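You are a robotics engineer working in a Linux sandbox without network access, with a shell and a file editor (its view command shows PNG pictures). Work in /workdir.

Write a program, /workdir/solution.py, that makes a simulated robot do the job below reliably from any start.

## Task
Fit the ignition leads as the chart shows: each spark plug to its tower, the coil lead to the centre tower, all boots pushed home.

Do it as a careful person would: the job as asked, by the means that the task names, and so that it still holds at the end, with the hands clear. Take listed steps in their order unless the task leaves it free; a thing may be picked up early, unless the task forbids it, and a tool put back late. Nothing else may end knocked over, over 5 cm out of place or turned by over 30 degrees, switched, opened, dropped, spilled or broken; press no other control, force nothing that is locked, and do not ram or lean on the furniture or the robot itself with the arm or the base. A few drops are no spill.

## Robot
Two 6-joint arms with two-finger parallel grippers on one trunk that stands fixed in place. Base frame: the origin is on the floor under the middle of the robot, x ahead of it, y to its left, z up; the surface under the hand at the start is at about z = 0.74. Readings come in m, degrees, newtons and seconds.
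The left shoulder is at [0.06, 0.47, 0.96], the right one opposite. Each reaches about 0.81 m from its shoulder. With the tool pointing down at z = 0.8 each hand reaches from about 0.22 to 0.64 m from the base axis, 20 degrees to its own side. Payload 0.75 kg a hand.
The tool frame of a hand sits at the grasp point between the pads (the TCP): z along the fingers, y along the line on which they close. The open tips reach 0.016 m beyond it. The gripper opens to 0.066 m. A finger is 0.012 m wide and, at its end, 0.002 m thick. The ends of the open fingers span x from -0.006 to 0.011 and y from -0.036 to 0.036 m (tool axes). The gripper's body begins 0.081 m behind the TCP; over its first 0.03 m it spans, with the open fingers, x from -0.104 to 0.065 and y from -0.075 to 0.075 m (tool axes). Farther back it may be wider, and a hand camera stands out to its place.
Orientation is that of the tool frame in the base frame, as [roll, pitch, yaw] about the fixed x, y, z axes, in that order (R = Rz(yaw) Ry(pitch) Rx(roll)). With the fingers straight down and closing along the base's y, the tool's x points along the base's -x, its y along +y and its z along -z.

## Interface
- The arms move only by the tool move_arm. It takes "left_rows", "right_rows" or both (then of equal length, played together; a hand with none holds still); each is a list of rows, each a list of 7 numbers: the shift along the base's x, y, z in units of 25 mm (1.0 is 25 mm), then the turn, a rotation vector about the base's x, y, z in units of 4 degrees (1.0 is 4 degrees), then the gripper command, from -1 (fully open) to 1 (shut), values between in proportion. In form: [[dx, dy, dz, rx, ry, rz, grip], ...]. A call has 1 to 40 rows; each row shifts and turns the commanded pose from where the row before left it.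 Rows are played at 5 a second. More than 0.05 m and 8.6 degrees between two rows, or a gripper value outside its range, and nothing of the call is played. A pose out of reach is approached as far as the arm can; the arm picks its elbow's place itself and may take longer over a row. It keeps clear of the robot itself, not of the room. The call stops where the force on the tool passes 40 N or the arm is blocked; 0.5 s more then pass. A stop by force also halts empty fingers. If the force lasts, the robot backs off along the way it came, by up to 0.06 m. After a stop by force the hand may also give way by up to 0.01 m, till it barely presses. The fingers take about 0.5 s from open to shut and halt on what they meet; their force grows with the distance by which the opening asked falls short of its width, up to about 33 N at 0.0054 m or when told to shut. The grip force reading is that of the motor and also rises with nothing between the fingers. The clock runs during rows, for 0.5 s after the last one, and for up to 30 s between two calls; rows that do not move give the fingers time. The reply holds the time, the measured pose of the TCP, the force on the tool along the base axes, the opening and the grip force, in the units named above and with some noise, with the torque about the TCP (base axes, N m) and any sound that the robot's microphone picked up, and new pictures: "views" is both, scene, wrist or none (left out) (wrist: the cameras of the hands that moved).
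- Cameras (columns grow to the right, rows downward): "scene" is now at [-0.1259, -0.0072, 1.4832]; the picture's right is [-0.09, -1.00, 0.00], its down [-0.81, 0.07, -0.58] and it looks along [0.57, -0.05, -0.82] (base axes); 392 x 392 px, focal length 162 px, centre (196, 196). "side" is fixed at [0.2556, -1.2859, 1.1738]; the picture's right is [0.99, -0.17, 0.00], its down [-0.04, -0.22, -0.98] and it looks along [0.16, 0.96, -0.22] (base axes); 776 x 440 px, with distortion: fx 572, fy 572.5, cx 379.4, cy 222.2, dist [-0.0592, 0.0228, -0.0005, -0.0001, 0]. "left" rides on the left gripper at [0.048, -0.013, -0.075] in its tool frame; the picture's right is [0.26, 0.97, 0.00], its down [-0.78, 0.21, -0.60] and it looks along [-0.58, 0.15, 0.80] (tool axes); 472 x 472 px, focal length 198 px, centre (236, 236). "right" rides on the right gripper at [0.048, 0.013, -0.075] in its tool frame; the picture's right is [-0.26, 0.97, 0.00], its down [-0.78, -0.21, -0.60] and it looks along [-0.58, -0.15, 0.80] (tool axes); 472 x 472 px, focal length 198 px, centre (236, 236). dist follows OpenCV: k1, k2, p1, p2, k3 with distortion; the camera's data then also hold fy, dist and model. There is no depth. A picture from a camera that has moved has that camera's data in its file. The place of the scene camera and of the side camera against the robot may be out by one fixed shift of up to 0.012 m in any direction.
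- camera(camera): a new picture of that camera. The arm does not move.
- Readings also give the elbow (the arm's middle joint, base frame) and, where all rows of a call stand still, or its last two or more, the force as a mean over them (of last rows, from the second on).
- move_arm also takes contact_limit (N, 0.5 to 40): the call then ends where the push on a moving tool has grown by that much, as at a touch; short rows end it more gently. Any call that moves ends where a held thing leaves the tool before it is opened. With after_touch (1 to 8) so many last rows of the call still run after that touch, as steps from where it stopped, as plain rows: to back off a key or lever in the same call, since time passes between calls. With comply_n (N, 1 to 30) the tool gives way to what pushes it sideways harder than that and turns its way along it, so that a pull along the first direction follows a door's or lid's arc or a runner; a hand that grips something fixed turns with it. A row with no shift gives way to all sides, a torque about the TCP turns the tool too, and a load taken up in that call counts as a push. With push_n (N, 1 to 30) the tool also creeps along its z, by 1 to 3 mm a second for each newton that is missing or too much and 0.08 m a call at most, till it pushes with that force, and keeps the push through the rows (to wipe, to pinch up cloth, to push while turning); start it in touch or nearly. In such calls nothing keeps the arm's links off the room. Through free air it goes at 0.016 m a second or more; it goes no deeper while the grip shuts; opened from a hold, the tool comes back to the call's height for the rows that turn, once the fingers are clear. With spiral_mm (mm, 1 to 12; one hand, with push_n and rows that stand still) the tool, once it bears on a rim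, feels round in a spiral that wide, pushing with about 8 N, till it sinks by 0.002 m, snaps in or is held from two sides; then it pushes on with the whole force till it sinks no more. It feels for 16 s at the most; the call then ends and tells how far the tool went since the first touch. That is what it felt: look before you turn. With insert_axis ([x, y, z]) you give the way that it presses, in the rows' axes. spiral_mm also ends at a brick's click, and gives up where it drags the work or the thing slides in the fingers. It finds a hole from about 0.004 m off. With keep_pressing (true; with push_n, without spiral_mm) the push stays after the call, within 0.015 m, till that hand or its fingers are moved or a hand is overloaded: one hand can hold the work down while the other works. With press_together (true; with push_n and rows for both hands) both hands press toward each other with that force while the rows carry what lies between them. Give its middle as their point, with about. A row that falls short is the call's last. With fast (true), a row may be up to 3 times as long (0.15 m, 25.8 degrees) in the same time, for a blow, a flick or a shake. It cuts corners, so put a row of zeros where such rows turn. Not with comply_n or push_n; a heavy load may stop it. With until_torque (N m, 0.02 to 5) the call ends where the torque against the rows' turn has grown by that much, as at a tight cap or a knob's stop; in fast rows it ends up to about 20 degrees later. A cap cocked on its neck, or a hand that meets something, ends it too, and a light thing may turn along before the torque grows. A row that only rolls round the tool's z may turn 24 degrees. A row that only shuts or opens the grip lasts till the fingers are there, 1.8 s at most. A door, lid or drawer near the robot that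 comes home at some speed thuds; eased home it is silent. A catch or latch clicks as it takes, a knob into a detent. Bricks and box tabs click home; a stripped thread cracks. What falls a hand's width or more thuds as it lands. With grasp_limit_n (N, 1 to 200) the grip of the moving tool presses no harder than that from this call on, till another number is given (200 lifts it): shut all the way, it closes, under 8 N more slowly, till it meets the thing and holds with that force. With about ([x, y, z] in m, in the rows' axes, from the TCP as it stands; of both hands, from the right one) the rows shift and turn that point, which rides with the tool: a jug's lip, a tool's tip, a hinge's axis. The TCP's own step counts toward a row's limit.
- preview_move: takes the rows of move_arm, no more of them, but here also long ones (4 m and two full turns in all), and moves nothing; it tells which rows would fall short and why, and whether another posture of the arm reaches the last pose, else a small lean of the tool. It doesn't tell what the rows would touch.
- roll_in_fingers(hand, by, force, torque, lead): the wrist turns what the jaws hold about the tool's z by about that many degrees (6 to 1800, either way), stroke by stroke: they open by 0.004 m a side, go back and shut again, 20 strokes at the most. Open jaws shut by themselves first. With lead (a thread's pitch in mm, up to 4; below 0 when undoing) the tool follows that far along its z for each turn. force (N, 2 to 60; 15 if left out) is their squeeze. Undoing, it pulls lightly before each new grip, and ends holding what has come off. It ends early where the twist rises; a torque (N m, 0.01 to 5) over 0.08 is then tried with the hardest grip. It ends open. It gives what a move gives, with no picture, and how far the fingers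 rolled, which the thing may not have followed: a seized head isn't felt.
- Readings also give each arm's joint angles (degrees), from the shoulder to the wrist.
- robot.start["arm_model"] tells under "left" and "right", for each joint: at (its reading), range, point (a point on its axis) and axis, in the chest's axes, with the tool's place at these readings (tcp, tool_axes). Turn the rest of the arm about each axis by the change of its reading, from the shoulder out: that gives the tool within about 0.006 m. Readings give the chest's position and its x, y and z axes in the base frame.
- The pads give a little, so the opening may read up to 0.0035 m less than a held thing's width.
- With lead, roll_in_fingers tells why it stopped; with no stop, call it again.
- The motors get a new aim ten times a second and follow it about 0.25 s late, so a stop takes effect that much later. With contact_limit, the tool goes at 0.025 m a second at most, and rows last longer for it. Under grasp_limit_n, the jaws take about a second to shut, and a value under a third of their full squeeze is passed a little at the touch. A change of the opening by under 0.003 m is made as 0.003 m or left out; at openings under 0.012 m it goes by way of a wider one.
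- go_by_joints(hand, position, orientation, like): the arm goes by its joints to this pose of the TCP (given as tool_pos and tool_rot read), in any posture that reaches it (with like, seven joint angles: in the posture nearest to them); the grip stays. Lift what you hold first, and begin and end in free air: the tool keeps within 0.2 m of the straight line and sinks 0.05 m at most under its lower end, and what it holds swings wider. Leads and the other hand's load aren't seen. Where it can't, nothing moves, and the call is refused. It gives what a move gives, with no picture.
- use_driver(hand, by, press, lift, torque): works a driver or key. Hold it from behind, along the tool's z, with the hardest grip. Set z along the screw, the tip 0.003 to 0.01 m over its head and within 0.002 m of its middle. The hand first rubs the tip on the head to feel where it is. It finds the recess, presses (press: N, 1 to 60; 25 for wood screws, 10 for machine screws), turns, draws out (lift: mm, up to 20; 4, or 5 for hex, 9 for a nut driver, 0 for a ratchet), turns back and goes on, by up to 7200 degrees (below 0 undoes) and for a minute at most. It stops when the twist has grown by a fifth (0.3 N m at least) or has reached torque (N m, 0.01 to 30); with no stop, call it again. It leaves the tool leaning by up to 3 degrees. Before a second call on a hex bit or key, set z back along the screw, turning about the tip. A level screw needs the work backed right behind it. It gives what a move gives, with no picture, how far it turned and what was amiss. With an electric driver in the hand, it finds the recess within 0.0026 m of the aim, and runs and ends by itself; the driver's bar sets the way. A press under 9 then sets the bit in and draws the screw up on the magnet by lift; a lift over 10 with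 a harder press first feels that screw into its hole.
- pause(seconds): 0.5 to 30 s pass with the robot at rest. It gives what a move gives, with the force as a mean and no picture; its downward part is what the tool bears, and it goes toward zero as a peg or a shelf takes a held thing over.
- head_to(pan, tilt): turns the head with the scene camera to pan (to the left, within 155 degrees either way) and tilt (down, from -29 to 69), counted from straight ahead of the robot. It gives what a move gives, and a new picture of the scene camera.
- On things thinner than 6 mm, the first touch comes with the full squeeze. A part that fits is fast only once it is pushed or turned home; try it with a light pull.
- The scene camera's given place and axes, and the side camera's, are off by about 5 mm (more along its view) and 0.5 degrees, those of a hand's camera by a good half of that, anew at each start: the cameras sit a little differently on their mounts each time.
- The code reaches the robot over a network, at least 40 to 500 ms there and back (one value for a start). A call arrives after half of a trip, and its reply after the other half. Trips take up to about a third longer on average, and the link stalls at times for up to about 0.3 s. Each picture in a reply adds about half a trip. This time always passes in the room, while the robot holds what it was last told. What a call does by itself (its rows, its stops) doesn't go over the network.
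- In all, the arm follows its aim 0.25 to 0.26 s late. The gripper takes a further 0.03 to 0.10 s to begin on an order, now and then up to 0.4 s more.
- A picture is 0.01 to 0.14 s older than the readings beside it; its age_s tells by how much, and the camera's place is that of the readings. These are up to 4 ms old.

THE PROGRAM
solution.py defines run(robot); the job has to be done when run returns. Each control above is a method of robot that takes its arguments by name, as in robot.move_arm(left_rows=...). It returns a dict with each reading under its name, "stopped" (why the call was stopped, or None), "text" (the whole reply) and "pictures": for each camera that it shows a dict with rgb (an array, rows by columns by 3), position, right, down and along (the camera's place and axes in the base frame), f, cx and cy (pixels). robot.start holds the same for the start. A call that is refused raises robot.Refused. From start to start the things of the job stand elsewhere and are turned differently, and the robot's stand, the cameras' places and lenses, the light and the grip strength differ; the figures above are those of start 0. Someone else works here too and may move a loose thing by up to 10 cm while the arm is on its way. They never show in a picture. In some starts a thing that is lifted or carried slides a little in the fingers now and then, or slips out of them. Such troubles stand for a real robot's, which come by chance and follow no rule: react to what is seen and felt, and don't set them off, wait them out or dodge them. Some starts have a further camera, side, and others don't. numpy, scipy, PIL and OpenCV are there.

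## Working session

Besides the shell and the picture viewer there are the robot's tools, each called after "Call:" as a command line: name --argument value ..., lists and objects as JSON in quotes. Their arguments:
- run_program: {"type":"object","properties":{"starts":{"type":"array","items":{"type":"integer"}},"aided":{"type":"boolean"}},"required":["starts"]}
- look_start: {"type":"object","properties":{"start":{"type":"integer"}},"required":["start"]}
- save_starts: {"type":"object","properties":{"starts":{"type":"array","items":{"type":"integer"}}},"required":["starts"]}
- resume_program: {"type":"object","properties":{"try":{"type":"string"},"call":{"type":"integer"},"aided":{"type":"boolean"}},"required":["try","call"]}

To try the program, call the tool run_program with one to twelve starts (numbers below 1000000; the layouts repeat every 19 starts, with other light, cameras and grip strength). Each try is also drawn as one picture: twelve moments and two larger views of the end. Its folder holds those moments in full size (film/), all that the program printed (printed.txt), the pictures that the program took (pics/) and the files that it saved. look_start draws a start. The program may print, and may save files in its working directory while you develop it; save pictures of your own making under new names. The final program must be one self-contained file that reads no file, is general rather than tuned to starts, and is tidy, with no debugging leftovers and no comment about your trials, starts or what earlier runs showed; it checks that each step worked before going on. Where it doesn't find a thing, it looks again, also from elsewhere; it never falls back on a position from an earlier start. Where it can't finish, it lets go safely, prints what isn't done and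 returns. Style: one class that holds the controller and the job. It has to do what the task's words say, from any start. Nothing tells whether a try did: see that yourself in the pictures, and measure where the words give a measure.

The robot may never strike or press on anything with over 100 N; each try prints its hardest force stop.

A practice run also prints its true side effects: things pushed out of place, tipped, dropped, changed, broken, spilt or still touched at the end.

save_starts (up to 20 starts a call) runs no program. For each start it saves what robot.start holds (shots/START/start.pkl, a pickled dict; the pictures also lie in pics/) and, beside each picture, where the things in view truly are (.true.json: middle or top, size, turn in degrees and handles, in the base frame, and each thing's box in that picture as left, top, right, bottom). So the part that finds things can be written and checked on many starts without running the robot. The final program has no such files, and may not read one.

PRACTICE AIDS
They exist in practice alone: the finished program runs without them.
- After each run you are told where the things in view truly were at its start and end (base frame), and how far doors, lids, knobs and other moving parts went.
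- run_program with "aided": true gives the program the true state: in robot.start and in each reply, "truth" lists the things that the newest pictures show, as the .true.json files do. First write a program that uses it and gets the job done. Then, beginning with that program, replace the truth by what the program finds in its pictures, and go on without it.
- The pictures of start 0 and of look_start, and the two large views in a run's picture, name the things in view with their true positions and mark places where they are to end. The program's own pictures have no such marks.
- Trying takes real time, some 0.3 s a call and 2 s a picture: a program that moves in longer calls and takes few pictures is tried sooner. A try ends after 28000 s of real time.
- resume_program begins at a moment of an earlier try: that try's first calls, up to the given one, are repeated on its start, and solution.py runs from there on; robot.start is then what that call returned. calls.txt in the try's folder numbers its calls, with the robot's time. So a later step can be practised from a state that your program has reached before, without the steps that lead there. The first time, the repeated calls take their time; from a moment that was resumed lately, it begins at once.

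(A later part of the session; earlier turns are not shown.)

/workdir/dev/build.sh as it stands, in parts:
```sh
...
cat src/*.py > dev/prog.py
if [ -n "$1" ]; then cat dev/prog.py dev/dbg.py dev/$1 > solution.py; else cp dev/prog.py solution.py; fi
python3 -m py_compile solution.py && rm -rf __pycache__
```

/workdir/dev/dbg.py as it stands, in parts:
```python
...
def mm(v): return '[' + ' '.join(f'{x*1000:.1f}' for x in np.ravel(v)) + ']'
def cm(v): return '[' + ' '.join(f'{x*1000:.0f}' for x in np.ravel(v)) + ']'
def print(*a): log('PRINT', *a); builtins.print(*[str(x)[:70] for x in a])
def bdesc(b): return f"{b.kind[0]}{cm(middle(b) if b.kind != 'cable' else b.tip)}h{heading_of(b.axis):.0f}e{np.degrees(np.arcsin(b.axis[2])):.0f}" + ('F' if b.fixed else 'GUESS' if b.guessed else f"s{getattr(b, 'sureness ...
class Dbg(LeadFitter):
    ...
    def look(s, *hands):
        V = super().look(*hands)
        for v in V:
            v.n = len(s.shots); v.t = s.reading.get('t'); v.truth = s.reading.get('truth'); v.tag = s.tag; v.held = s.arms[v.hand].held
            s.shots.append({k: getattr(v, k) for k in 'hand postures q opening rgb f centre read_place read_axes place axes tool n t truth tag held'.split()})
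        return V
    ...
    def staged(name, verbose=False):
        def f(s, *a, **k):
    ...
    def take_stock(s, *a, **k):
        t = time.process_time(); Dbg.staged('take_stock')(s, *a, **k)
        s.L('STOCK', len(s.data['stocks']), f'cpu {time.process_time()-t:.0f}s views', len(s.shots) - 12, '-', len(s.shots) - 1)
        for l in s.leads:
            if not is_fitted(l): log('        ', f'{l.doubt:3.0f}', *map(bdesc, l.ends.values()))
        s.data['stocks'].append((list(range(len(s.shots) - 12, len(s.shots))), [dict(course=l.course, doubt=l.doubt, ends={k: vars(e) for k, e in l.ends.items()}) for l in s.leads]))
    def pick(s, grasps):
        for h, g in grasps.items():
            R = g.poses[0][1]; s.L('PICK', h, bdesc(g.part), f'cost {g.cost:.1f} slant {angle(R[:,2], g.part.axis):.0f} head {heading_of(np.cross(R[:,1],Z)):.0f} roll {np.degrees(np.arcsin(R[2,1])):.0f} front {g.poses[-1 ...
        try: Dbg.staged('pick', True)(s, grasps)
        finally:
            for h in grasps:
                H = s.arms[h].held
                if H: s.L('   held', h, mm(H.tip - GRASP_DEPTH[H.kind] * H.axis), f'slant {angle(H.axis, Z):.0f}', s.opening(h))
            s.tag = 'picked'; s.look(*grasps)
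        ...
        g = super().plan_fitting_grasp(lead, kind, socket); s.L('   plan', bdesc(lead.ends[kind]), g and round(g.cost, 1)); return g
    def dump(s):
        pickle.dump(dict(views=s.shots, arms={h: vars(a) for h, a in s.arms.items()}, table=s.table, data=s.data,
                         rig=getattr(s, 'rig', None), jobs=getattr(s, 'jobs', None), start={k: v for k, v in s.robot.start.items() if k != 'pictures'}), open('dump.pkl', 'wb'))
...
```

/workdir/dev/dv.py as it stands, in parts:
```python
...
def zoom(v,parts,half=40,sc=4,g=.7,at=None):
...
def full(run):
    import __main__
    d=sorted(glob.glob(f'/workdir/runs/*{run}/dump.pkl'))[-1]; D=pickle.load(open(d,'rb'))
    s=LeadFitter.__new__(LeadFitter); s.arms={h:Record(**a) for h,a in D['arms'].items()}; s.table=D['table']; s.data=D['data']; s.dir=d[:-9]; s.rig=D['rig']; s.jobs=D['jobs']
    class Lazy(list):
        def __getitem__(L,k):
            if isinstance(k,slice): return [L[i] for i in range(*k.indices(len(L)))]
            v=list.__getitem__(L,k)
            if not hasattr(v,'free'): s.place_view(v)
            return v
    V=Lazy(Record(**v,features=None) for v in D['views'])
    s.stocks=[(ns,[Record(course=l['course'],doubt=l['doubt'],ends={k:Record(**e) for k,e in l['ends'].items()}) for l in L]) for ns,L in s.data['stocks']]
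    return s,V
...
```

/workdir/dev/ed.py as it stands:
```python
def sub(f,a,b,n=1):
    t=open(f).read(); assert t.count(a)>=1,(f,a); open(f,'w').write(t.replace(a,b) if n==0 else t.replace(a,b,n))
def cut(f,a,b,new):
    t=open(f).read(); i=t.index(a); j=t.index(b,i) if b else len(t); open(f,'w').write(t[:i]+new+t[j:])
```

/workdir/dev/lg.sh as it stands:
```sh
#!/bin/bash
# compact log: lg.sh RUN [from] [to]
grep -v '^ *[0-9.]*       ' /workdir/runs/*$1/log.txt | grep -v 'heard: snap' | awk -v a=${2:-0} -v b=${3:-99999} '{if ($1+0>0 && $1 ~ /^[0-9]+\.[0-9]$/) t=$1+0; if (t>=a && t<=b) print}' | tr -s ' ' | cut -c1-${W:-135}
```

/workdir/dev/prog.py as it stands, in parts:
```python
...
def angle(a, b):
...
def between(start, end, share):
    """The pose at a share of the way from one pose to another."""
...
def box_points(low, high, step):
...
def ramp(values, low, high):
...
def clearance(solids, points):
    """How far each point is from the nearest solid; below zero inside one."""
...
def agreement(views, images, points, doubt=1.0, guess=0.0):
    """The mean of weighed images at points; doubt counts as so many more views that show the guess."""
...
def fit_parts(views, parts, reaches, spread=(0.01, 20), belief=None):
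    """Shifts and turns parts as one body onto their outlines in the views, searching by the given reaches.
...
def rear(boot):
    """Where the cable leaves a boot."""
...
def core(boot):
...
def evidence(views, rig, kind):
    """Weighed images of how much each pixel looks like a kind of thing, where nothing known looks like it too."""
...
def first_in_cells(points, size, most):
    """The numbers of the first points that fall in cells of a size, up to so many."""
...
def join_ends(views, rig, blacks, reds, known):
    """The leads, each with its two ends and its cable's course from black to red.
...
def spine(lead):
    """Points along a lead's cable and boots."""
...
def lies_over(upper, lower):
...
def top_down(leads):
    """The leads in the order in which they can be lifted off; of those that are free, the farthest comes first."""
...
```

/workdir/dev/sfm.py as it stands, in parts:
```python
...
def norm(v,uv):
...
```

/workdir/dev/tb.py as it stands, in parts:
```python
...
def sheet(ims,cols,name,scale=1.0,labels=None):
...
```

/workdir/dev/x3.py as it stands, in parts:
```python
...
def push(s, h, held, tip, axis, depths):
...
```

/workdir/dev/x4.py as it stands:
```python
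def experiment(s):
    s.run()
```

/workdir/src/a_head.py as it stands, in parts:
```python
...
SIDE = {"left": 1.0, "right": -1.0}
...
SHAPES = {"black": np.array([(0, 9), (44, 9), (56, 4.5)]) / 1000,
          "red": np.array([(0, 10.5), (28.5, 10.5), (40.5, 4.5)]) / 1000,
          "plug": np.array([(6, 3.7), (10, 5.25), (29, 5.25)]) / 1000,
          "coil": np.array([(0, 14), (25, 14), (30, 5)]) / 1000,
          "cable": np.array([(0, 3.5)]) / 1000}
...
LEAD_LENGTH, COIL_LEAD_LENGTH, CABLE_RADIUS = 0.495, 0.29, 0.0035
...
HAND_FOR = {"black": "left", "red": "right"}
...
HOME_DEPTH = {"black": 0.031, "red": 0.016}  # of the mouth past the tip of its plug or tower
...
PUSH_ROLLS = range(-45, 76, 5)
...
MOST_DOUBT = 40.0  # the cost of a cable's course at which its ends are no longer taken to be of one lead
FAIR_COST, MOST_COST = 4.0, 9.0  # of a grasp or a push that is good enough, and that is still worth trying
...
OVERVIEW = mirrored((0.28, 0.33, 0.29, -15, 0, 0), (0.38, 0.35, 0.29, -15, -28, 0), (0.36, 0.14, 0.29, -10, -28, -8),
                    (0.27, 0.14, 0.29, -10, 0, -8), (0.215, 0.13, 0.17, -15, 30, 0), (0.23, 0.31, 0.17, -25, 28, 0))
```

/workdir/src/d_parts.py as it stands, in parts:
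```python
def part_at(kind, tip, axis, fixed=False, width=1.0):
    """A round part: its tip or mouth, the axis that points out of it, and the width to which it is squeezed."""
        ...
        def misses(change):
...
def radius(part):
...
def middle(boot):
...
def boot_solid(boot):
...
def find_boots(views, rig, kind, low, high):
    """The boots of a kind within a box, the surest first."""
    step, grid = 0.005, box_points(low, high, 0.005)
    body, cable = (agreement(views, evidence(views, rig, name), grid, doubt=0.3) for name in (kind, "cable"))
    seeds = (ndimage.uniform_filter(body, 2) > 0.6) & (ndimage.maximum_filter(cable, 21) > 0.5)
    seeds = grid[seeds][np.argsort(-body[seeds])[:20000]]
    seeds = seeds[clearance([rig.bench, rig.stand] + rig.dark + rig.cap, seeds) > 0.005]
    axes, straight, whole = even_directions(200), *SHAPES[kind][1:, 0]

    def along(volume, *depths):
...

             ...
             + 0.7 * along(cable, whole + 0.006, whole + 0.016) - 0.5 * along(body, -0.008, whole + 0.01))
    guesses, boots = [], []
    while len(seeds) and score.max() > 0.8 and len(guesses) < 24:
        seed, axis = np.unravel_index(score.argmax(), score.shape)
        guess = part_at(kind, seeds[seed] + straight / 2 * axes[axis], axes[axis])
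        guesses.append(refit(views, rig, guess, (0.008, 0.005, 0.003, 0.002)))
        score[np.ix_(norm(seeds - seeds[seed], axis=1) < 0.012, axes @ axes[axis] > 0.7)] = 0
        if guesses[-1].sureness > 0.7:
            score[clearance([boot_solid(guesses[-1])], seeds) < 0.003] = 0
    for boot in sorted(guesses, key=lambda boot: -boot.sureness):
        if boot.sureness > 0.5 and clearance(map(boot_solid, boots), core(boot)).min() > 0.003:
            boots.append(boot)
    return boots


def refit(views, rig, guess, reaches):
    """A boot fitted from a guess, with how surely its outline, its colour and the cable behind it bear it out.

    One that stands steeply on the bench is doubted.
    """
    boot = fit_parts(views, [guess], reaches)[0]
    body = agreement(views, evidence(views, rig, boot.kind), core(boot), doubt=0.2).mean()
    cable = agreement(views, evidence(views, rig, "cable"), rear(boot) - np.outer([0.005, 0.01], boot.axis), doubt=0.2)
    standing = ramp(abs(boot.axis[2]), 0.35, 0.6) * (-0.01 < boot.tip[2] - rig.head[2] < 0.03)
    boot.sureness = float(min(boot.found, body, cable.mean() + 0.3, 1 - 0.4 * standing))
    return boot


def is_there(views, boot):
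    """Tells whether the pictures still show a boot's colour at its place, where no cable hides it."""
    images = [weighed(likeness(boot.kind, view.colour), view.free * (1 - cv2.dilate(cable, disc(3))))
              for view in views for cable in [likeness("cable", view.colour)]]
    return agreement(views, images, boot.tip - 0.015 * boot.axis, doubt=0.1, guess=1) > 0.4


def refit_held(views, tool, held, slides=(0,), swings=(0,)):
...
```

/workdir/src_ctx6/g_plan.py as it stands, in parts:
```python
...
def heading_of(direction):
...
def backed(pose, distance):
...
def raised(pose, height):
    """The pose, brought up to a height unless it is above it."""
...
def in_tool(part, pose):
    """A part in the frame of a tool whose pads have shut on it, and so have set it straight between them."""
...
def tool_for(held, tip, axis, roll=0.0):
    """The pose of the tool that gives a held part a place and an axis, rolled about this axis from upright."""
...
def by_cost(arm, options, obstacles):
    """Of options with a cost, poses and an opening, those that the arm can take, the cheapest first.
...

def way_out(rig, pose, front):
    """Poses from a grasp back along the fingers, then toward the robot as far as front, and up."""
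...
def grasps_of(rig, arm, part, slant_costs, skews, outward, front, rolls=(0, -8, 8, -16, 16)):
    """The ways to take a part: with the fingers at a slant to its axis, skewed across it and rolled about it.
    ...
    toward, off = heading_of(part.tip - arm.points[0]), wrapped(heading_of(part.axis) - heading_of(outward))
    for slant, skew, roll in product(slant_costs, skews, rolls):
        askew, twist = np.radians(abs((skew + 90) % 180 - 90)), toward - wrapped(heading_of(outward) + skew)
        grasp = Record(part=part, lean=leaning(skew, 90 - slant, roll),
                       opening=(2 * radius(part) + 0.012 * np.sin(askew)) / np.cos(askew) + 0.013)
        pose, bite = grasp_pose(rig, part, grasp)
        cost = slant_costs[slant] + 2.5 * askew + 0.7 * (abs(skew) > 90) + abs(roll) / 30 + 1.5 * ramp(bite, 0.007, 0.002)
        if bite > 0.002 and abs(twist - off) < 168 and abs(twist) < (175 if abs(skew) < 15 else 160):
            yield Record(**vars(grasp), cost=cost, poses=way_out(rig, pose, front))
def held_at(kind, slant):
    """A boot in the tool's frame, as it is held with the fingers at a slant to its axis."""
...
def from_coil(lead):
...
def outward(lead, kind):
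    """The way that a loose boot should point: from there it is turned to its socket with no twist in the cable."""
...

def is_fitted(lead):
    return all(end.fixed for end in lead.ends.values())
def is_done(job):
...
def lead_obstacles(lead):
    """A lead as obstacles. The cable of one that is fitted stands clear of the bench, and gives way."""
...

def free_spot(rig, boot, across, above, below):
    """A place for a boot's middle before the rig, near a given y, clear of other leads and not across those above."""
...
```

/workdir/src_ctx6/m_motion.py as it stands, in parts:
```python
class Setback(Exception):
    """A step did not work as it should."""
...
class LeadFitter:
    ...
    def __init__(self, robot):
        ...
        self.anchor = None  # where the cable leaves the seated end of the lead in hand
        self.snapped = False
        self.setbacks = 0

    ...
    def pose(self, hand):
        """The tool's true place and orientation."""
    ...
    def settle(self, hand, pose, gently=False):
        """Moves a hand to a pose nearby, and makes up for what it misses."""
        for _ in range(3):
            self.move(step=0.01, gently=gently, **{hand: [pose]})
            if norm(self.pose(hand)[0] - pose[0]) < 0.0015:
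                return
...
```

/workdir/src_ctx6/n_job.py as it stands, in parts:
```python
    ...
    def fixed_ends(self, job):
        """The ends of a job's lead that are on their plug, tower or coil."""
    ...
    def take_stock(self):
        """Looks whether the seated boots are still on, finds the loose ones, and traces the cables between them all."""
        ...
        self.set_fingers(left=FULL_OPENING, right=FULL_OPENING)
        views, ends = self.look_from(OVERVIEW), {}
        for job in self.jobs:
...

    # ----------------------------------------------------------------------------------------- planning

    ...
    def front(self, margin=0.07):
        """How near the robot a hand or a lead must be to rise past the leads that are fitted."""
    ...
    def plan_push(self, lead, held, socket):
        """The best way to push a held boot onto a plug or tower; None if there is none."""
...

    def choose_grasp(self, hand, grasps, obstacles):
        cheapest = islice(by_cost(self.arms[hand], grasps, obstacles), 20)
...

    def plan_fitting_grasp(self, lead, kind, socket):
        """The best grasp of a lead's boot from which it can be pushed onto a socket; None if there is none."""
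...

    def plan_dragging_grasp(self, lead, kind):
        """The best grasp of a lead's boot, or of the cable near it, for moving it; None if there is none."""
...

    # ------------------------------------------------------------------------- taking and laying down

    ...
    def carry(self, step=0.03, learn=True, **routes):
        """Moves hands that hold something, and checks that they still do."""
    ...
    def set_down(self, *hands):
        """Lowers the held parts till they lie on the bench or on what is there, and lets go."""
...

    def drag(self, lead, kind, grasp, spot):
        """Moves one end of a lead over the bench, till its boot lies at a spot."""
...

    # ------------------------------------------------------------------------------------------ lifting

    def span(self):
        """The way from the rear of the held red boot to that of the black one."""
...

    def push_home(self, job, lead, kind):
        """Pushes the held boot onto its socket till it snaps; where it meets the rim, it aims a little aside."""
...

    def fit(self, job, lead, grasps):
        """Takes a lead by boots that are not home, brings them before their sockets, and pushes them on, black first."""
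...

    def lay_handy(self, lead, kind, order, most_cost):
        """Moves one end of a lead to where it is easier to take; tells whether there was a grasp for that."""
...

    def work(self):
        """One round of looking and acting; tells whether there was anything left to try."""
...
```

```bash
cd /workdir && df -h /workdir | tail -1; du -sh runs; W=150 dev/lg.sh 018_start34 | head -48
```

```text
/dev/vda        252G  8.0G   74G  10% /
6.5G	runs
 84.5 STOCK 0 cpu 13s views 24 - 35
 84.5 plan b[450 245 748]h93e-1s0.95 None
 84.5 plan r[478 -298 753]h-87e1s0.94 None
 84.5 plan drag b[450 245 748]h93e-1s0.95 (np.float64(2.6), 'b[450 245 748]h93e-1s0.95') 1s
 84.5 DRAG b[450 245 748]h93e-1s0.95 -> [382 208 751]
 84.5 PICK left b[450 245 748]h93e-1s0.95 cost 2.6 slant 145 head -87 roll 0 front 0.448
 118.2 held left [3.1 -0.0 11.1] slant 145 0.0168
 158.3 STOCK 1 cpu 13s views 38 - 49
 158.3 plan b[382 207 749]h96e-1s0.96 2.9
 158.3 plan r[493 -321 754]h-88e2s0.94 None
 158.3 plan drag r[493 -321 754]h-88e2s0.94 (np.float64(0.6), 'r[493 -321 754]h-88e2s0.94') 1s
 158.3 DRAG r[493 -321 754]h-88e2s0.94 -> [394 -293 752]
 158.3 PICK right r[493 -321 754]h-88e2s0.94 cost 0.6 slant 95 head -88 roll 8 front 0.485
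 193.9 held right [1.8 -0.0 10.9] slant 95 0.0126
 233.1 STOCK 2 cpu 12s views 52 - 63
 233.1 plan b[387 362 748]h98e-0s0.96 1.2
 233.1 plan r[379 -173 752]h-107e1s0.90 5.8
 233.1 plan drag r[379 -173 752]h-107e1s0.90 (np.float64(3.4), 'r[379 -173 752]h-107e1s0.90') 1s
 233.1 DRAG r[379 -173 752]h-107e1s0.90 -> [382 -168 752]
 233.1 PICK right r[379 -173 752]h-107e1s0.90 cost 3.4 slant 75 head -107 roll -8 front 0.393
 270.5 held right [3.5 -0.0 13.5] slant 75 0.0132
 309.2 STOCK 3 cpu 12s views 66 - 77
 309.2 plan b[381 243 750]h103e5s0.95 2.2
 309.2 plan r[390 -295 754]h-98e4s0.86 7.8
 309.2 plan drag r[390 -295 754]h-98e4s0.86 (np.float64(2.9), 'c[396 -239 751]h-94e4s0.00') 1s
 309.2 DRAG r[390 -295 754]h-98e4s0.86 -> [394 -291 752]
 309.2 PICK right c[396 -239 751]h-94e4s0.00 cost 2.9 slant 75 head -94 roll 0 front 0.397
 344.4 held right [3.4 -0.0 8.4] slant 75 0.0053
 384.9 STOCK 4 cpu 12s views 80 - 91
 384.9 plan b[381 246 751]h101e5s0.95 3.3
 384.9 plan r[394 -294 753]h-90e0s0.87 5.3
 384.9 plan drag r[394 -294 753]h-90e0s0.87 (np.float64(3.1), 'c[395 -238 751]h-90e4s0.00') 1s
 384.9 DRAG r[394 -294 753]h-90e0s0.87 -> [394 -293 752]
 384.9 PICK right c[395 -238 751]h-90e4s0.00 cost 3.1 slant 75 head -90 roll 8 front 0.388
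 419.7 held right [2.2 0.0 8.8] slant 75 0.0053
 460.4 STOCK 5 cpu 12s views 94 - 105
 460.4 plan b[387 362 748]h98e0s0.96 1.3
 460.4 plan r[375 -173 754]h-102e4s0.93 4.6
 460.4 plan drag r[375 -173 754]h-102e4s0.93 (np.float64(3.3), 'r[375 -173 754]h-102e4s0.93') 1s
 460.4 FIT the lead of plug 1
 460.4 PICK left b[387 362 748]h98e0s0.96 cost 1.3 slant 60 head 98 roll 0 front 0.392
 460.4 PICK right r[375 -173 754]h-102e4s0.93 cost 4.6 slant 53 head -89 roll 7 front 0.371
 504.9 held left [3.9 0.0 10.5] slant 60 0.0168
 504.9 held right [4.1 0.0 12.3] slant 52 0.0134
 511.5 TUG 448 -> 479 [-5. -1. 0.] [ 4. 9. -3.]
 521.8 PUSH black
 523.6 SIGHT l [4.5 10.6] slant 61 moved [-0.4 -0.2] f0.66 
 559.3 PRESS left from -6 to 31.4 on True snapped True 24:6 24:9 27:12 !
```

```bash
cd /workdir && W=130 dev/lg.sh 018_start34 560 | grep -v 'SIGHT\|PUSH\|held\|PRESS' | head -50; grep -A6 'STOCK' runs/018_start34/log.txt | grep -B3 -A2 GUESS | tr -s ' ' | cut -c1-110 | head -30
```

```text
 644.8 STOCK 6 cpu 12s views 129 - 140
 644.8 plan b[374 114 765]h-91e45s0.77 None
 644.8 plan r[592 467 429]h53e-34GUESS None
 644.8 plan drag b[374 114 765]h-91e45s0.77 (np.float64(2.0), 'b[374 114 765]h-91e45s0.77') 11s
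 644.8 DRAG b[374 114 765]h-91e45s0.77 -> [374 402 751]
 644.8 PICK left b[374 114 765]h-91e45s0.77 cost 2.0 slant 105 head 89 roll -0 front 0.295
 711.5 [reply] None ['heard: thud, thud, thud']
 735.5 STOCK 7 cpu 10s views 143 - 154
 735.5 plan b[354 267 749]h91e-1s0.96 1.3
 735.5 plan r[340 -270 753]h-110e3s0.92 0.8
 735.5 FIT the lead of plug 2
 735.5 PICK left b[354 267 749]h91e-1s0.96 cost 1.3 slant 75 head 91 roll 0 front 0.315
 735.5 PICK right r[340 -270 753]h-110e3s0.92 cost 0.8 slant 65 head -110 roll 0 front 0.315
 784.6 TUG 461 -> 489 [-3. -4. 0.] [1. 6. 1.]
 922.2 STOCK 8 cpu 9s views 184 - 195
 922.2 plan b[313 332 749]h92e0s0.95 1.1
 922.2 plan r[326 -210 753]h-90e2s0.94 1.4
 922.2 FIT the lead of plug 3
 922.2 PICK left b[313 332 749]h92e0s0.95 cost 1.1 slant 55 head 92 roll 0 front 0.262
 922.2 PICK right r[326 -210 753]h-90e2s0.94 cost 1.4 slant 60 head -90 roll 0 front 0.262
 970.7 TUG 458 -> 488 [ 3. -7. -4.] [ 4. 8. -2.]
1107.5 STOCK 9 cpu 9s views 221 - 232
1107.5 plan r[318 -321 753]h176e2s0.97 0.6
1107.5 FIT the coil lead
1107.5 PICK right r[318 -321 753]h176e2s0.97 cost 0.6 slant 55 head 176 roll 0 front 0.359
1232.3 STOCK 10 cpu 10s views 248 - 259
PRINT Setback: nothing that is seen can be taken for the lead of plug 4
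1267.7 STOCK 11 cpu 9s views 260 - 271
PRINT Setback: nothing that is seen can be taken for the lead of plug 4
1302.7 STOCK 12 cpu 9s views 272 - 283
PRINT Setback: nothing that is seen can be taken for the lead of plug 4
1337.5 STOCK 13 cpu 9s views 284 - 295
PRINT Setback: nothing that is seen can be taken for the lead of plug 4
1371.5 STOCK 14 cpu 9s views 296 - 307
PRINT Setback: nothing that is seen can be taken for the lead of plug 4
1406.2 STOCK 15 cpu 9s views 308 - 319
PRINT Setback: nothing that is seen can be taken for the lead of plug 4
1440.6 STOCK 16 cpu 9s views 320 - 331
PRINT Setback: nothing that is seen can be taken for the lead of plug 4
1474.6 STOCK 17 cpu 9s views 332 - 343
PRINT Setback: nothing that is seen can be taken for the lead of plug 4
1508.6 STOCK 18 cpu 9s views 344 - 355
PRINT Setback: nothing that is seen can be taken for the lead of plug 4
1542.7 STOCK 19 cpu 9s views 356 - 367
PRINT Setback: nothing that is seen can be taken for the lead of plug 4
1577.7 STOCK 20 cpu 9s views 368 - 379
PRINT Setback: nothing that is seen can be taken for the lead of plug 4
1612.1 STOCK 21 cpu 9s views 380 - 391
PRINT Setback: nothing that is seen can be taken for the lead of plug 4
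1647.1 STOCK 22 cpu 9s views 392 - 403
 1 b[354 267 749]h91e-1s0.97 r[340 -270 753]h-111e4s0.92
 1 b[313 332 748]h92e-0s0.95 r[326 -210 753]h-90e3s0.94
 2 c[540 -356 782]h1e-0F r[318 -321 752]h175e0s0.97
 40 b[374 114 765]h-91e45s0.77 r[592 467 429]h53e-34GUESS
 40 b[372 118 763]h90e-44GUESS r[409 -310 765]h-154e-18s0.75
 644.8 plan b[374 114 765]h-91e45s0.77 None
--
```

```bash
cd /workdir && cat > dev/t.py <<'EOF'
import sys; sys.path.insert(0,'/workdir/dev')
from dv import *
s,V=full('018_start34')
ns,L=s.stocks[6]; W=[V[n] for n in ns]
lone=[l for l in L if any(e.guessed for e in l.ends.values())]
b=lone[0].ends['black']; g=lone[1].ends['black']
r=fit_parts(W,[g],(0.008,0.005,0.003,0.002))[0]
for x in (b,r):
    body = agreement(W, evidence(W, s.rig, 'black'), core(x), doubt=0.2).mean()
    cable = agreement(W, evidence(W, s.rig, "cable"), rear(x) - np.outer([0.005, 0.01,0.02,0.03], x.axis), doubt=0.2)
    print(x.tip,x.axis,getattr(x,'found',0),body,cable)
ims=[zoom(v,[b,r],45,3) for v in W if v.hand=='left']
sheet(ims,3,'a')
EOF
python3 dev/t.py
```

```text
[0.3734 0.0985 0.7807] [-0.0145 -0.7052  0.7088] 0.76897067 0.7673057 [0.6868 0.7558 0.5187 0.2122]
[0.3739 0.1333 0.7459] [ 0.0015  0.711  -0.7032] 0.7598977 0.76048374 [0.8774 0.8803 0.8903 0.8794]
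```

View /workdir/v/a.png

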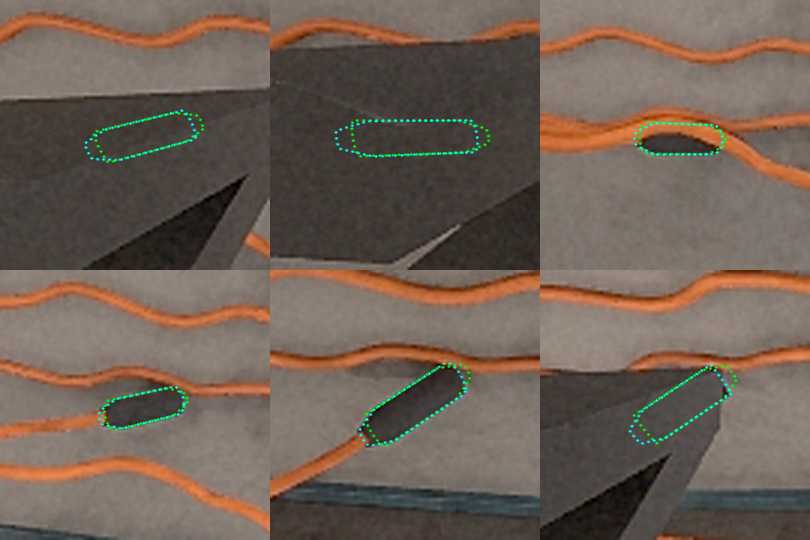

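```bash
cd /workdir && W=150 dev/lg.sh 018_start22 | grep -v 'SIGHT\|PUSH\|held\|PRESS' | sed 's/np.float64//' | head -60; ls runs/018_start22
```

```text
 69.7 STOCK 0 cpu 13s views 24 - 35
 69.7 plan b[449 346 747]h91e-0s0.95 0.6
 69.7 plan r[435 -199 752]h-91e10s0.95 1.4
 69.7 FIT the lead of plug 1
 69.7 PICK left b[449 346 747]h91e-0s0.95 cost 0.6 slant 60 head 91 roll 0 front 0.450
 69.7 PICK right r[435 -199 752]h-91e10s0.95 cost 1.4 slant 53 head -78 roll 6 front 0.423
 118.1 TUG 454 -> 486 [ 5. -6. -2.] [ 5. 10. -4.]
 219.2 STOCK 1 cpu 12s views 57 - 68
 219.2 plan b[434 220 748]h104e2s0.94 None
 219.2 plan r[535 -314 749]h-70e-5s0.94 None
 219.2 plan drag b[434 220 748]h104e2s0.94 ((1.3), 'b[434 220 748]h104e2s0.94') 1s
 219.2 DRAG b[434 220 748]h104e2s0.94 -> [382 186 748]
 219.2 PICK left b[434 220 748]h104e2s0.94 cost 1.3 slant 120 head 104 roll 0 front 0.306
 257.7 [reply] stopped in row 2 (left hand): the force on the tool changed by as much as was asked; the commanded pose now lies on the row's line, as 
 284.9 STOCK 2 cpu 12s views 71 - 82
 284.9 plan b[385 204 749]h94e3s0.94 1.6
 284.9 plan r[536 -312 750]h-79e3s0.94 None
 284.9 plan drag r[536 -312 750]h-79e3s0.94 ((6.6), 'r[536 -312 750]h-79e3s0.94') 3s
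 284.9 DRAG r[536 -312 750]h-79e3s0.94 -> [377 -294 750]
 284.9 PICK right r[536 -312 750]h-79e3s0.94 cost 6.6 slant 105 head 102 roll -16 front 0.292
 353.4 STOCK 3 cpu 13s views 85 - 96
 353.4 plan b[383 240 749]h106e2s0.84 None
 353.4 plan r[373 -297 751]h-102e3s0.95 0.9
 353.4 plan drag b[383 240 749]h106e2s0.84 ((3.4), 'b[383 240 749]h106e2s0.84') 1s
 353.4 DRAG b[383 240 749]h106e2s0.84 -> [382 189 748]
 353.4 PICK left b[383 240 749]h106e2s0.84 cost 3.4 slant 86 head -39 roll 1 front 0.295
 388.4 [reply] stopped in row 12 (left hand): the force on the tool passed its limit at 40 N (the readings are from after the stop); the commanded pos
PRINT Setback: stopped in row 12 (left hand): the force on the tool passed its limit at 40 N (the readings are from after the stop); the commanded pos
 390.6 [reply] stopped in row 2 (left hand): the force on the tool changed by as much as was asked; the commanded pose now lies on the row's line, as 
 416.7 STOCK 4 cpu 13s views 99 - 110
 416.7 plan b[382 247 750]h106e5s0.96 3.9
 416.7 plan r[371 -286 751]h-110e5s0.97 0.9
 416.7 FIT the lead of plug 2
 416.7 PICK left b[382 247 750]h106e5s0.96 cost 3.9 slant 79 head 92 roll -15 front 0.296
 416.7 PICK right r[371 -286 751]h-110e5s0.97 cost 0.9 slant 70 head -110 roll 0 front 0.296
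 465.6 TUG 465 -> 485 [ 3. -7. -3.] [ 4. 7. -3.]
 569.2 STOCK 5 cpu 12s views 130 - 141
 569.2 plan b[329 253 748]h101e1s0.91 3.6
 569.2 plan r[328 -291 750]h-93e0s0.81 0.4
 569.2 FIT the lead of plug 3
 569.2 PICK left b[329 253 748]h101e1s0.91 cost 3.6 slant 60 head 101 roll 8 front 0.278
 569.2 PICK right r[328 -291 750]h-93e0s0.81 cost 0.4 slant 60 head -93 roll 0 front 0.278
PRINT Setback: something bars the way of the left hand
calls.txt
film
film.png
log.txt
pics
printed.txt
solution.py
```

```bash
cd /workdir && cat > dev/t.py <<'EOF'
import sys; sys.path.insert(0,'dev')
from ed import *
# ---- perception
cut('src/d_parts.py','    guesses, boots = [], []','def is_there','''    boots = []
    while len(seeds) and score.max() > 0.8 and len(boots) < 24:
        seed, axis = np.unravel_index(score.argmax(), score.shape)
        boots.append(refit(views, rig, part_at(kind, seeds[seed] + straight / 2 * axes[axis], axes[axis])))
        score[np.ix_(norm(seeds - seeds[seed], axis=1) < 0.012, axes @ axes[axis] > 0.7)] = 0
        if boots[-1].sureness > 0.7:
            score[clearance([boot_solid(boots[-1])], seeds) < 0.003] = 0
    return sorted((boot for boot in boots if boot.sureness > 0.5), key=lambda boot: -boot.sureness)


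def refit(views, rig, guess):
    """A boot fitted from a guess, with how surely its outline, its colour and the cable behind it bear it out.

    One that stands steeply on the bench is doubted.
    """
    boot = fit_parts(views, [guess], (0.008, 0.005, 0.003, 0.002))[0]
    behind = rear(boot) - np.outer([0.005, 0.01], boot.axis)
    body = agreement(views, evidence(views, rig, boot.kind), core(boot), doubt=0.2)
    cable = agreement(views, evidence(views, rig, "cable"), behind, doubt=0.2) * (clearance([rig.bench], behind) > -0.001)
    standing = ramp(abs(boot.axis[2]), 0.35, 0.6) * (-0.01 < boot.tip[2] - rig.head[2] < 0.03)
    boot.sureness = float(min(boot.found, body.mean(), cable.mean() + 0.3, 1 - 0.4 * standing))
    return boot


def distinct(boots):
    """The boots without those that overlap an earlier one."""
    kept = []
    for boot in boots:
        if clearance(map(boot_solid, kept), core(boot)).min() > 0.003:
            kept.append(boot)
    return kept


''')
sub('src/d_parts.py','"""The boots of a kind within a box, the surest first."""','"""The boots of a kind within a box, the surest first; one boot may be found more than once."""')
cut('src/n_job.py','        views, ends = self.look_from(OVERVIEW), {}','    # ----------------------------------------------------------------------------------------- planning','''        views = self.look_from(OVERVIEW)
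        for job in self.jobs:
            job.boots = {kind: boot for kind, boot in job.boots.items() if is_there(views, boot)}
        low, high = self.rig.head + [-0.3, -0.62, -0.12], self.rig.head + [0.16, 0.5, 0.22]
        boots = [boot for job in self.jobs for boot in job.boots.values()]
        boots += [boot for kind in HAND_FOR for boot in find_boots(views, self.rig, kind, low, high)]
        self.trace_leads(views, boots)
        guessed = [refit(views, self.rig, end) for lead in self.leads for end in lead.ends.values() if end.guessed]
        borne_out = [boot for boot in guessed if boot.sureness > 0.5]
        if borne_out:
            sure = [end for lead in self.leads for end in lead.ends.values() if end.fixed or lead.doubt < MOST_DOUBT]
            self.trace_leads(views, sure + borne_out + boots)

    def trace_leads(self, views, boots):
        """Joins the first of the boots, as many as there must be, into leads."""
        ends = {kind: distinct(boot for boot in boots if boot.kind == kind)[:sum(kind in job.sockets for job in self.jobs)]
                for kind in HAND_FOR}
        known = [self.fixed_ends(job) for job in self.jobs]
        self.leads = join_ends(views, self.rig, ends["black"] + [self.rig.coil], ends["red"], known)

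''')
# ---- planning
sub('src/g_plan.py','''    for slant, skew, roll in product(slant_costs, skews, rolls):''','''    spares = {0.013: 0.0} if part.kind == "cable" else {0.013: 0.0, 0.007: 0.5}
    for slant, skew, roll, spare in product(slant_costs, skews, rolls, spares):''')
sub('src/g_plan.py','/ np.cos(askew) + 0.013)','/ np.cos(askew) + spare)')
sub('src/g_plan.py','''        cost = slant_costs[slant] + 2.5 * askew + 0.7 * (abs(skew) > 90) + abs(roll) / 30 + 1.5 * ramp(bite, 0.007, 0.002)
''','''        cost = (slant_costs[slant] + spares[spare] + 2.5 * askew + 0.7 * (abs(skew) > 90) + abs(roll) / 30
                + 1.5 * ramp(bite, 0.007, 0.002))
''')
cut('src/g_plan.py','def free_spot(','','''def free_spots(rig, boot, way, across, above, below):
    """Places before the rig for a boot that points a way, with their costs, the best first.

    They are near a given y, clear of other leads, and not across those that lie above.
    """
    now, left, right = middle(boot), *across - rig.head[1] + np.sort(np.sign(way[1]) * np.array([-0.045, 0.1]))
    spots = box_points((rig.edge + 0.025, left, radius(boot)), (-0.068, right, radius(boot) + 0.001), 0.005)
    spots = rig.head + spots.reshape(-1, 3) @ rig.frame.T
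    costs = 6 * np.abs(spots[:, 0] - now[0]) + 15 * np.abs(spots[:, 1] - across)
    for lead, crossing_cost in [(lead, 2) for lead in above] + [(lead, 0.2) for lead in below]:
        others, points = lead_obstacles(lead), spine(lead)
        offsets = np.abs(spots[:, None] - others[:, :3]) - [0, 0.025, 0]
        gaps = norm(np.maximum(offsets, 0), axis=-1) - others[:, 3] - radius(boot)
        costs += (others[:, 4] * ramp(gaps, 0.016, 0) ** 2).max(1)
        ys, xs = points[np.argsort(points[:, 1])].T[1::-1]
        behind = spots[:, 0] > np.interp(spots[:, 1], ys, xs)
        costs += crossing_cost * (behind != (now[0] > np.interp(now[1], ys, xs)))
    order = np.argsort(costs)
    return [Record(boot=part_at(boot.kind, spots[k] + SHAPES[boot.kind][1, 0] / 2 * way, way), cost=costs[k])
            for k in order[first_in_cells(spots[order], 0.025, 12)]]


def drag_with(rig, grasp, boot, goal):
    """The way of a hand that, with a grasp of a boot or of its cable, lays this boot at a goal."""
    behind = norm(grasp.part.tip - boot.tip)
    height = rig.head[2] + 0.045 + behind / 3
    start = raised(backed(grasp.poses[0], 0.02), height)
    end = tool_for(in_tool(grasp.part, grasp.poses[0]), goal.tip - behind * goal.axis, goal.axis)
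    across = np.array([end[0][0], start[0][1], start[0][2]]), between(start, end, 0.5)[1]
    legs = (start, across), (across, raised(end, height))
    return Record(grasp=grasp, cost=grasp.cost, opening=2 * radius(grasp.part),
                  poses=[start] + [between(*leg, share) for leg in legs for share in (1 / 3, 2 / 3, 1)])
''')
sub('src/g_plan.py','now, left, right = middle(boot), *across - rig.head[1] + np.sort(np.sign(way[1]) * np.array([-0.045, 0.1]))\n    spots = box_points((rig.edge + 0.025, left, radius(boot)), (-0.068, right, radius(boot) + 0.001), 0.005)',
 'now, span = middle(boot), across - rig.head[1] + np.sort(np.sign(way[1]) * np.array([-0.045, 0.1]))\n    spots = box_points((rig.edge + 0.025, span[0], radius(boot)), (-0.068, span[1], radius(boot) + 0.001), 0.005)')
cut('src/n_job.py','    def choose_grasp(','    # ------------------------------------------------------------------------- taking','''    def fitting_grasps(self, lead, boot, socket):
        """The grasps of a lead's boot from which it can be pushed onto a socket, the best first."""
        arm = self.arms[HAND_FOR[boot.kind]]
        pushes = {slant: self.plan_push(lead, held_at(boot.kind, slant), socket) for slant in range(45, 81, 5)}
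        costs = {slant: push.cost if push else MOST_COST for slant, push in pushes.items()}
        slant_costs = {slant: costs[slant] + 0.15 * max(costs[slant - 5], costs[slant + 5]) + abs(slant - 57) / 50
                       for slant in range(50, 76, 5)}
        if boot.fixed:
            grasps = grasps_of(self.rig, arm, boot, slant_costs, (0,), boot.axis, 1.0, PUSH_ROLLS)
        else:
            grasps = grasps_of(self.rig, arm, boot, slant_costs, (0, -12, 12), outward(lead, boot.kind),
                               1.0 if from_coil(lead) else self.front())
        return by_cost(arm, grasps, self.obstacles(lead, socket if boot.fixed else None))

    def plan_grasp(self, lead, kind, socket):
        """The best grasp for fitting a lead's boot that the hand can get to; None if there is none."""
        grasps = () if lead.ends[kind].guessed else islice(self.fitting_grasps(lead, lead.ends[kind], socket), 20)
        return next((grasp for grasp in grasps if self.can_travel(HAND_FOR[kind], grasp.poses[::-1])), None)

    def plan_spot(self, lead, kind, socket):
        """The best place to lay a lead's boot for fitting, with the cost of its grasp there."""
        side, far = SIDE[HAND_FOR[kind]], lead.course[-1 if kind == "black" else 0]
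        reach = 0 if from_coil(lead) else 0.3 if is_begun(lead) else LEAD_LENGTH + 0.01
        across = self.rig.centre + side * np.clip(side * (far[1] - self.rig.centre) + reach, 0.03, 0.36)
        others = [other for other in self.leads if other is not lead]
        above = [other for other in others if not is_begun(other) and lies_over(other, lead)]
        below = [other for other in others if is_begun(other) or not lies_over(other, lead)]
        best = None
        for spot in free_spots(self.rig, lead.ends[kind], outward(lead, kind), across, above, below):
            if not best or spot.cost < best.cost + best.grasp_cost:
                spot.grasp_cost = cost_of(next(self.fitting_grasps(lead, spot.boot, socket), None))
                best = min(best or spot, spot, key=lambda spot: spot.cost + spot.grasp_cost)
        return best

    def plan_drag(self, lead, kind, goal):
        """The best way to lay a lead's boot at a goal, by the boot or by the cable near it; None if there is none."""
        hand, boot, course = HAND_FOR[kind], lead.ends[kind], lead.course[::1 if kind == "black" else -1]
        arm, obstacles = self.arms[hand], self.obstacles(lead)
        parts = [(2.5 + k / 8, part_at("cable", course[k], course[k - 1] - course[k + 1]))
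                 for k in range(3, len(course) - 12, 3) if not boot.guessed or clearance([self.rig.bench], course[k]) < 0.02]
        grasps = (grasp for cost, part in parts + [(0, boot)] * (not boot.guessed) for grasp in grasps_of(
            self.rig, arm, part, {slant: cost + abs(slant - 75) / 60 for slant in (35, 55, 75, 95, 120)},
            (0, -20, 20, -40, 40, 180, 145, -145), goal.axis, self.front()))
        drags = (drag_with(self.rig, grasp, boot, goal) for grasp in islice(by_cost(arm, grasps, obstacles), 100))
        return next((drag for drag in islice(by_cost(arm, drags, obstacles), 20)
                     if self.can_travel(hand, drag.grasp.poses[::-1])), None)

''')
cut('src/n_job.py','    def drag(self','    # ------------------------------------------------------------------------------------------ lifting','')
cut('src/n_job.py','    def lay_handy(','    def work(self)','''    def lay_handy(self, lead, kind, socket, cost):
        """Moves one end of a lead to where its grasp costs less than it does now; tells whether that was worth it."""
        hand, spot = HAND_FOR[kind], self.plan_spot(lead, kind, socket)
        drag = self.plan_drag(lead, kind, spot.boot) if spot.grasp_cost < cost - 1.5 or cost > MOST_COST else None
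        if cost_of(drag) > cost - 2:
            return False
        self.pick({hand: drag.grasp})
        self.last_laid = spot.boot.tip
        self.carry(step=0.02, **{hand: drag.poses})
        self.set_down(hand)
        return True

    def leads_for(self, job):
        """The lead that is begun for a job, or else the loose ones from the top down; the one last moved is on top."""
        own = [lead for lead in self.leads if any(lead.ends[kind] is end for kind, end in self.fixed_ends(job).items())]
        loose = top_down([lead for lead in self.leads if not is_begun(lead)])
        return own or sorted(loose, key=lambda lead: all(norm(end.tip - self.last_laid) > 0.02 for end in lead.ends.values()))

    def advance(self, job):
        """Does the next thing toward a job: fits a lead, or lays its worse end handy, and of two the lower."""
        kinds = [kind for kind, boot in job.boots.items() if not boot.home][:1]
        kinds = kinds or [kind for kind in job.sockets if kind not in job.boots]
        for lead in self.leads_for(job):
            grasps = {kind: self.plan_grasp(lead, kind, job.sockets[kind]) for kind in kinds}
            for kind in sorted(kinds, key=lambda kind: (-cost_of(grasps[kind]), lead.ends[kind].tip[2])):
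                cost = cost_of(grasps[kind])
                if cost > FAIR_COST and kind not in job.boots and self.lay_handy(lead, kind, job.sockets[kind], cost):
                    return
            if all(grasps.values()):
                return self.fit(job, lead, grasps)
        raise Setback(f"nothing that is seen can be taken for {job.name}")

''')
sub('src/g_plan.py','def is_fitted(lead):','''def is_begun(lead):
    return any(end.fixed for end in lead.ends.values())


def is_fitted(lead):''')
sub('src/g_plan.py','def way_out(','''def cost_of(option):
    return option.cost if option else MOST_COST + 2


def way_out(''')
sub('src/m_motion.py','        self.snapped = False\n','        self.last_laid = np.zeros(3)  # where the last boot was laid handy\n        self.snapped = False\n')
sub('src/m_motion.py','''        """Moves a hand to a pose nearby, and makes up for what it misses."""''','''        """Moves a hand to a pose nearby, and makes up for what it misses unless it bears on something."""''')
sub('src/m_motion.py','''            if norm(self.pose(hand)[0] - pose[0]) < 0.0015:''','''            if norm(self.pose(hand)[0] - pose[0]) < 0.0015 or -pose[1][:, 2] @ self.reading[hand + "_force"] > 16:''')
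# ---- dev logging
cut('dev/dbg.py','    def drag(s','    def fit(s','''    def lay_handy(s, *a): return Dbg.staged('lay_handy', True)(s, *a)
    def plan_spot(s, lead, kind, socket):
        t = time.process_time(); p = super().plan_spot(lead, kind, socket); s.L('   spot', cm(middle(p.boot)), f'{p.cost:.1f}+{p.grasp_cost:.1f} {time.process_time()-t:.0f}s'); return p
''')
cut('dev/dbg.py','    def plan_dragging_grasp','    def push_home','''    def plan_drag(s, lead, kind, goal):
        t = time.process_time(); g = super().plan_drag(lead, kind, goal); s.L('   DRAG?', g and f'{g.grasp.cost:.1f} {g.cost:.1f} {bdesc(g.grasp.part)}', f'{time.process_time()-t:.0f}s'); return g
''')
cut('dev/dbg.py','    def plan_fitting_grasp','    def dump','''    def plan_grasp(s, lead, kind, socket):
        g = super().plan_grasp(lead, kind, socket); s.L('   plan', bdesc(lead.ends[kind]), g and f'{g.cost:.1f}'); return g
''')
sub('dev/dbg.py',"""            s.shots.append({k: getattr(v, k) for k in 'hand postures q opening rgb f""","""            with open('shots.bin', 'ab') as f: f.write(np.ascontiguousarray(v.rgb).tobytes())
            s.shots.append({k: getattr(v, k) for k in 'hand postures q opening f""")
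sub('dev/dv.py',"    V=Lazy(Record(**v,features=None) for v in D['views'])","""    if 'rgb' not in D['views'][0]:
        mm=np.memmap(s.dir+'/shots.bin',np.uint8,'r').reshape(-1,472,472,3)
        for k,v in enumerate(D['views']): v['rgb']=np.asarray(mm[k])
    V=Lazy(Record(**v,features=None) for v in D['views'])""")
EOF
python3 dev/t.py && dev/build.sh x4.py && python3 dev/names.py
cat > dev/replan.py <<'EOF'
"""replan.py RUN STOCK...: redo perception + planning offline for recorded stocks"""
import sys; sys.path.insert(0,'/workdir/dev')
from dv import *
def cm(v): return '[' + ' '.join(f'{x*1000:.0f}' for x in np.ravel(v)) + ']'
def bdesc(b): return f"{b.kind[0]}{cm(middle(b) if b.kind != 'cable' else b.tip)}h{heading_of(b.axis):.0f}e{np.degrees(np.arcsin(b.axis[2])):.0f}" + ('F' if b.fixed else 'GUESS' if b.guessed else f"s{getattr(b, 'sureness', 0):.2f}")
class Done(Exception): pass
class Off(LeadFitter):
    def withdraw(s,*a): pass
    def set_fingers(s,**k): pass
    def look_from(s,st): return s.W
    def can_travel(s,*a): return True
    def pick(s,grasps):
        for h,g in grasps.items():
            R=g.poses[0][1]; print('  PICK',bdesc(g.part),f'cost {g.cost:.1f} slant {angle(R[:,2], g.part.axis):.0f} head {heading_of(np.cross(R[:,1],Z)):.0f} op {g.opening*1000:.0f}')
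        raise Done
    def plan_spot(s, lead, kind, socket):
        t = time.process_time(); p = super().plan_spot(lead, kind, socket); print('   spot', cm(middle(p.boot)), f'{p.cost:.1f}+{p.grasp_cost:.1f} {time.process_time()-t:.0f}s'); return p
    def plan_drag(s, lead, kind, goal):
        t = time.process_time(); g = super().plan_drag(lead, kind, goal); print('   DRAG?', g and f'{g.grasp.cost:.1f} {g.cost:.1f} {bdesc(g.grasp.part)}', f'{time.process_time()-t:.0f}s'); return g
    def plan_grasp(s, lead, kind, socket):
        g = super().plan_grasp(lead, kind, socket); print('   plan', bdesc(lead.ends[kind]), g and f'{g.cost:.1f}'); return g
def replan(run,ks,see=True,plan=True):
    s,V=full(run); s.__class__=Off; s.last_laid=np.zeros(3)
    for a in s.arms.values(): a.failed=[]
    for k in ks:
        ns,L=s.stocks[k]; s.W=[V[n] for n in ns]; print(run,k)
        fixed=[e for l in L for e in l.ends.values() if e.fixed and e.kind!='coil']
        for l in L:
            if l.ends['black'].kind=='coil': l.ends['black']=s.rig.coil
        for j in s.jobs: j.boots={kind:e for kind,so in j.sockets.items() for e in fixed if e.kind==kind and norm(e.tip+HOME_DEPTH[kind]*so.axis-so.tip)<.018}
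        s.leads=L
        if see:
            s.take_stock()
            for l in s.leads:
                if not is_fitted(l): print(f'     {l.doubt:3.0f}',*map(bdesc,l.ends.values()))
        job=next((j for j in s.jobs if not is_done(j)),None)
        if plan and job:
            try: s.advance(job)
            except Done: pass
            except Setback as e: print('  ',e)
    return s,V
if __name__=='__main__':
    for a in sys.argv[1:]:
        run,ks,*o=a.split(':'); replan(run,[int(k) for k in ks.split(',')],'n' not in o,'s' not in o)
EOF
python3 dev/replan.py 018_start34:6 018_start34:0,1,2,3,4:n
```

```text
undefined set()
unused ['__init__']
no attr []
long [431, 434, 435, 642, 1270, 1347, 1372, 1437, 1525, 1540, 1569, 1665, 1709]
018_start34 6
       1 b[354 267 749]h91e-1s0.97 r[340 -270 753]h-111e4s0.92
       1 b[313 332 748]h92e-0s0.95 r[326 -210 753]h-90e3s0.94
       0 b[374 118 761]h90e-45s0.60 r[409 -310 765]h-154e-17s0.75
       2 c[540 -356 782]h1e-0F r[318 -321 752]h175e0s0.97
   plan b[374 118 761]h90e-45s0.60 1.2
   plan r[409 -310 765]h-154e-17s0.75 1.4
  PICK b[374 118 761]h90e-45s0.60 cost 1.2 slant 60 head 90 op 31
  PICK r[409 -310 765]h-154e-17s0.75 cost 1.4 slant 53 head -138 op 37
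018_start34 0
   plan b[450 245 748]h93e-1s0.95 None
   plan r[478 -298 753]h-87e1s0.94 None
   spot [382 208 751] 1.3+1.0 1s
   DRAG? 2.6 2.6 b[450 245 748]h93e-1s0.95 2s
  PICK b[450 245 748]h93e-1s0.95 cost 2.6 slant 145 head -87 op 31
018_start34 1
   plan b[382 207 749]h96e-1s0.96 1.8
   plan r[493 -321 754]h-88e2s0.94 None
   spot [350 -378 752] 2.2+0.3 2s
   DRAG? 0.6 0.6 r[493 -321 754]h-88e2s0.94 4s
  PICK r[493 -321 754]h-88e2s0.94 cost 0.6 slant 95 head -88 op 34
018_start34 2
   plan b[387 362 748]h98e-0s0.96 1.2
   plan r[379 -173 752]h-107e1s0.90 4.6
   spot [362 -178 752] 2.1+0.3 4s
   DRAG? 2.7 2.7 r[379 -173 752]h-107e1s0.90 2s
  PICK b[387 362 748]h98e-0s0.96 cost 1.2 slant 60 head 98 op 31
  PICK r[379 -173 752]h-107e1s0.90 cost 4.6 slant 60 head -107 op 28
018_start34 3
   plan b[381 243 750]h103e5s0.95 1.7
   plan r[390 -295 754]h-98e4s0.86 4.8
   spot [393 -261 752] 1.1+1.0 2s
   DRAG? 2.9 2.9 c[396 -239 751]h-94e4s0.00 2s
  PICK b[381 243 750]h103e5s0.95 cost 1.7 slant 60 head 103 op 25
  PICK r[390 -295 754]h-98e4s0.86 cost 4.8 slant 55 head -98 op 28
018_start34 4
   plan b[381 246 751]h101e5s0.95 1.9
   plan r[394 -294 753]h-90e0s0.87 3.0
  PICK b[381 246 751]h101e5s0.95 cost 1.9 slant 55 head 101 op 25
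  PICK r[394 -294 753]h-90e0s0.87 cost 3.0 slant 55 head -90 op 28
```

```bash
cd /workdir && cat > dev/t.py <<'EOF'
import sys; sys.path.insert(0,'dev')
from ed import *
sub('src/g_plan.py','''    now, span = middle(boot), across - rig.head[1] + np.sort(np.sign(way[1]) * np.array([-0.045, 0.1]))
    spots = box_points((rig.edge + 0.025, span[0], radius(boot)), (-0.068, span[1], radius(boot) + 0.001), 0.005)
''','''    now, y, z, leftward = middle(boot), across - rig.head[1], radius(boot), 0.1 if boot.kind == "black" else 0.046
    spots = box_points((rig.edge + 0.025, y - 0.045, z), (-0.068, y + leftward, z + 0.001), 0.005)
''')
EOF
python3 dev/t.py && dev/build.sh x4.py; grep -c GUESS runs/01[678]*/log.txt | grep -v ':0'; grep -B6 GUESS runs/017_start16/log.txt | grep STOCK | cut -c1-30; grep -h DRAG runs/018_start{28,37}/log.txt | cut -c1-80;  python3 dev/replan.py 018_start34:1:n
```

```text
runs/016_start2/log.txt:34
runs/016_start4/log.txt:34
runs/017_start16/log.txt:11
runs/018_start28/log.txt:4
runs/018_start34/log.txt:3
runs/018_start36/log.txt:1
  65.4 STOCK 0 cpu 14s views 2
 123.4 STOCK 1 cpu 13s views 3
 186.1 STOCK 2 cpu 14s views 5
  64.9 DRAG b[455 219 751]h93e2s0.96 -> [388 208 751]
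 128.2 DRAG b[431 227 750]h102e-1s0.95 -> [388 219 751]
 190.7 DRAG r[477 -314 752]h-92e3s0.95 -> [320 -317 752]
 249.8 DRAG r[317 -319 756]h-105e19s0.76 -> [315 -325 752]
 310.8 DRAG r[369 -172 752]h-90e1s0.93 -> [379 -164 752]
 699.8 DRAG r[364 -284 746]h-83e0GUESS -> [366 -272 752]
  69.7 DRAG b[441 258 749]h95e-1s0.95 -> [383 246 749]
 138.7 DRAG r[498 -283 751]h-85e-1s0.94 -> [324 -290 751]
 352.4 DRAG b[389 247 749]h97e1s0.95 -> [383 241 749]
018_start34 1
   plan b[382 207 749]h96e-1s0.96 1.8
   plan r[493 -321 754]h-88e2s0.94 None
   spot [350 -378 752] 2.2+0.3 1s
   DRAG? 0.6 0.6 r[493 -321 754]h-88e2s0.94 4s
  PICK r[493 -321 754]h-88e2s0.94 cost 0.6 slant 95 head -88 op 34
```

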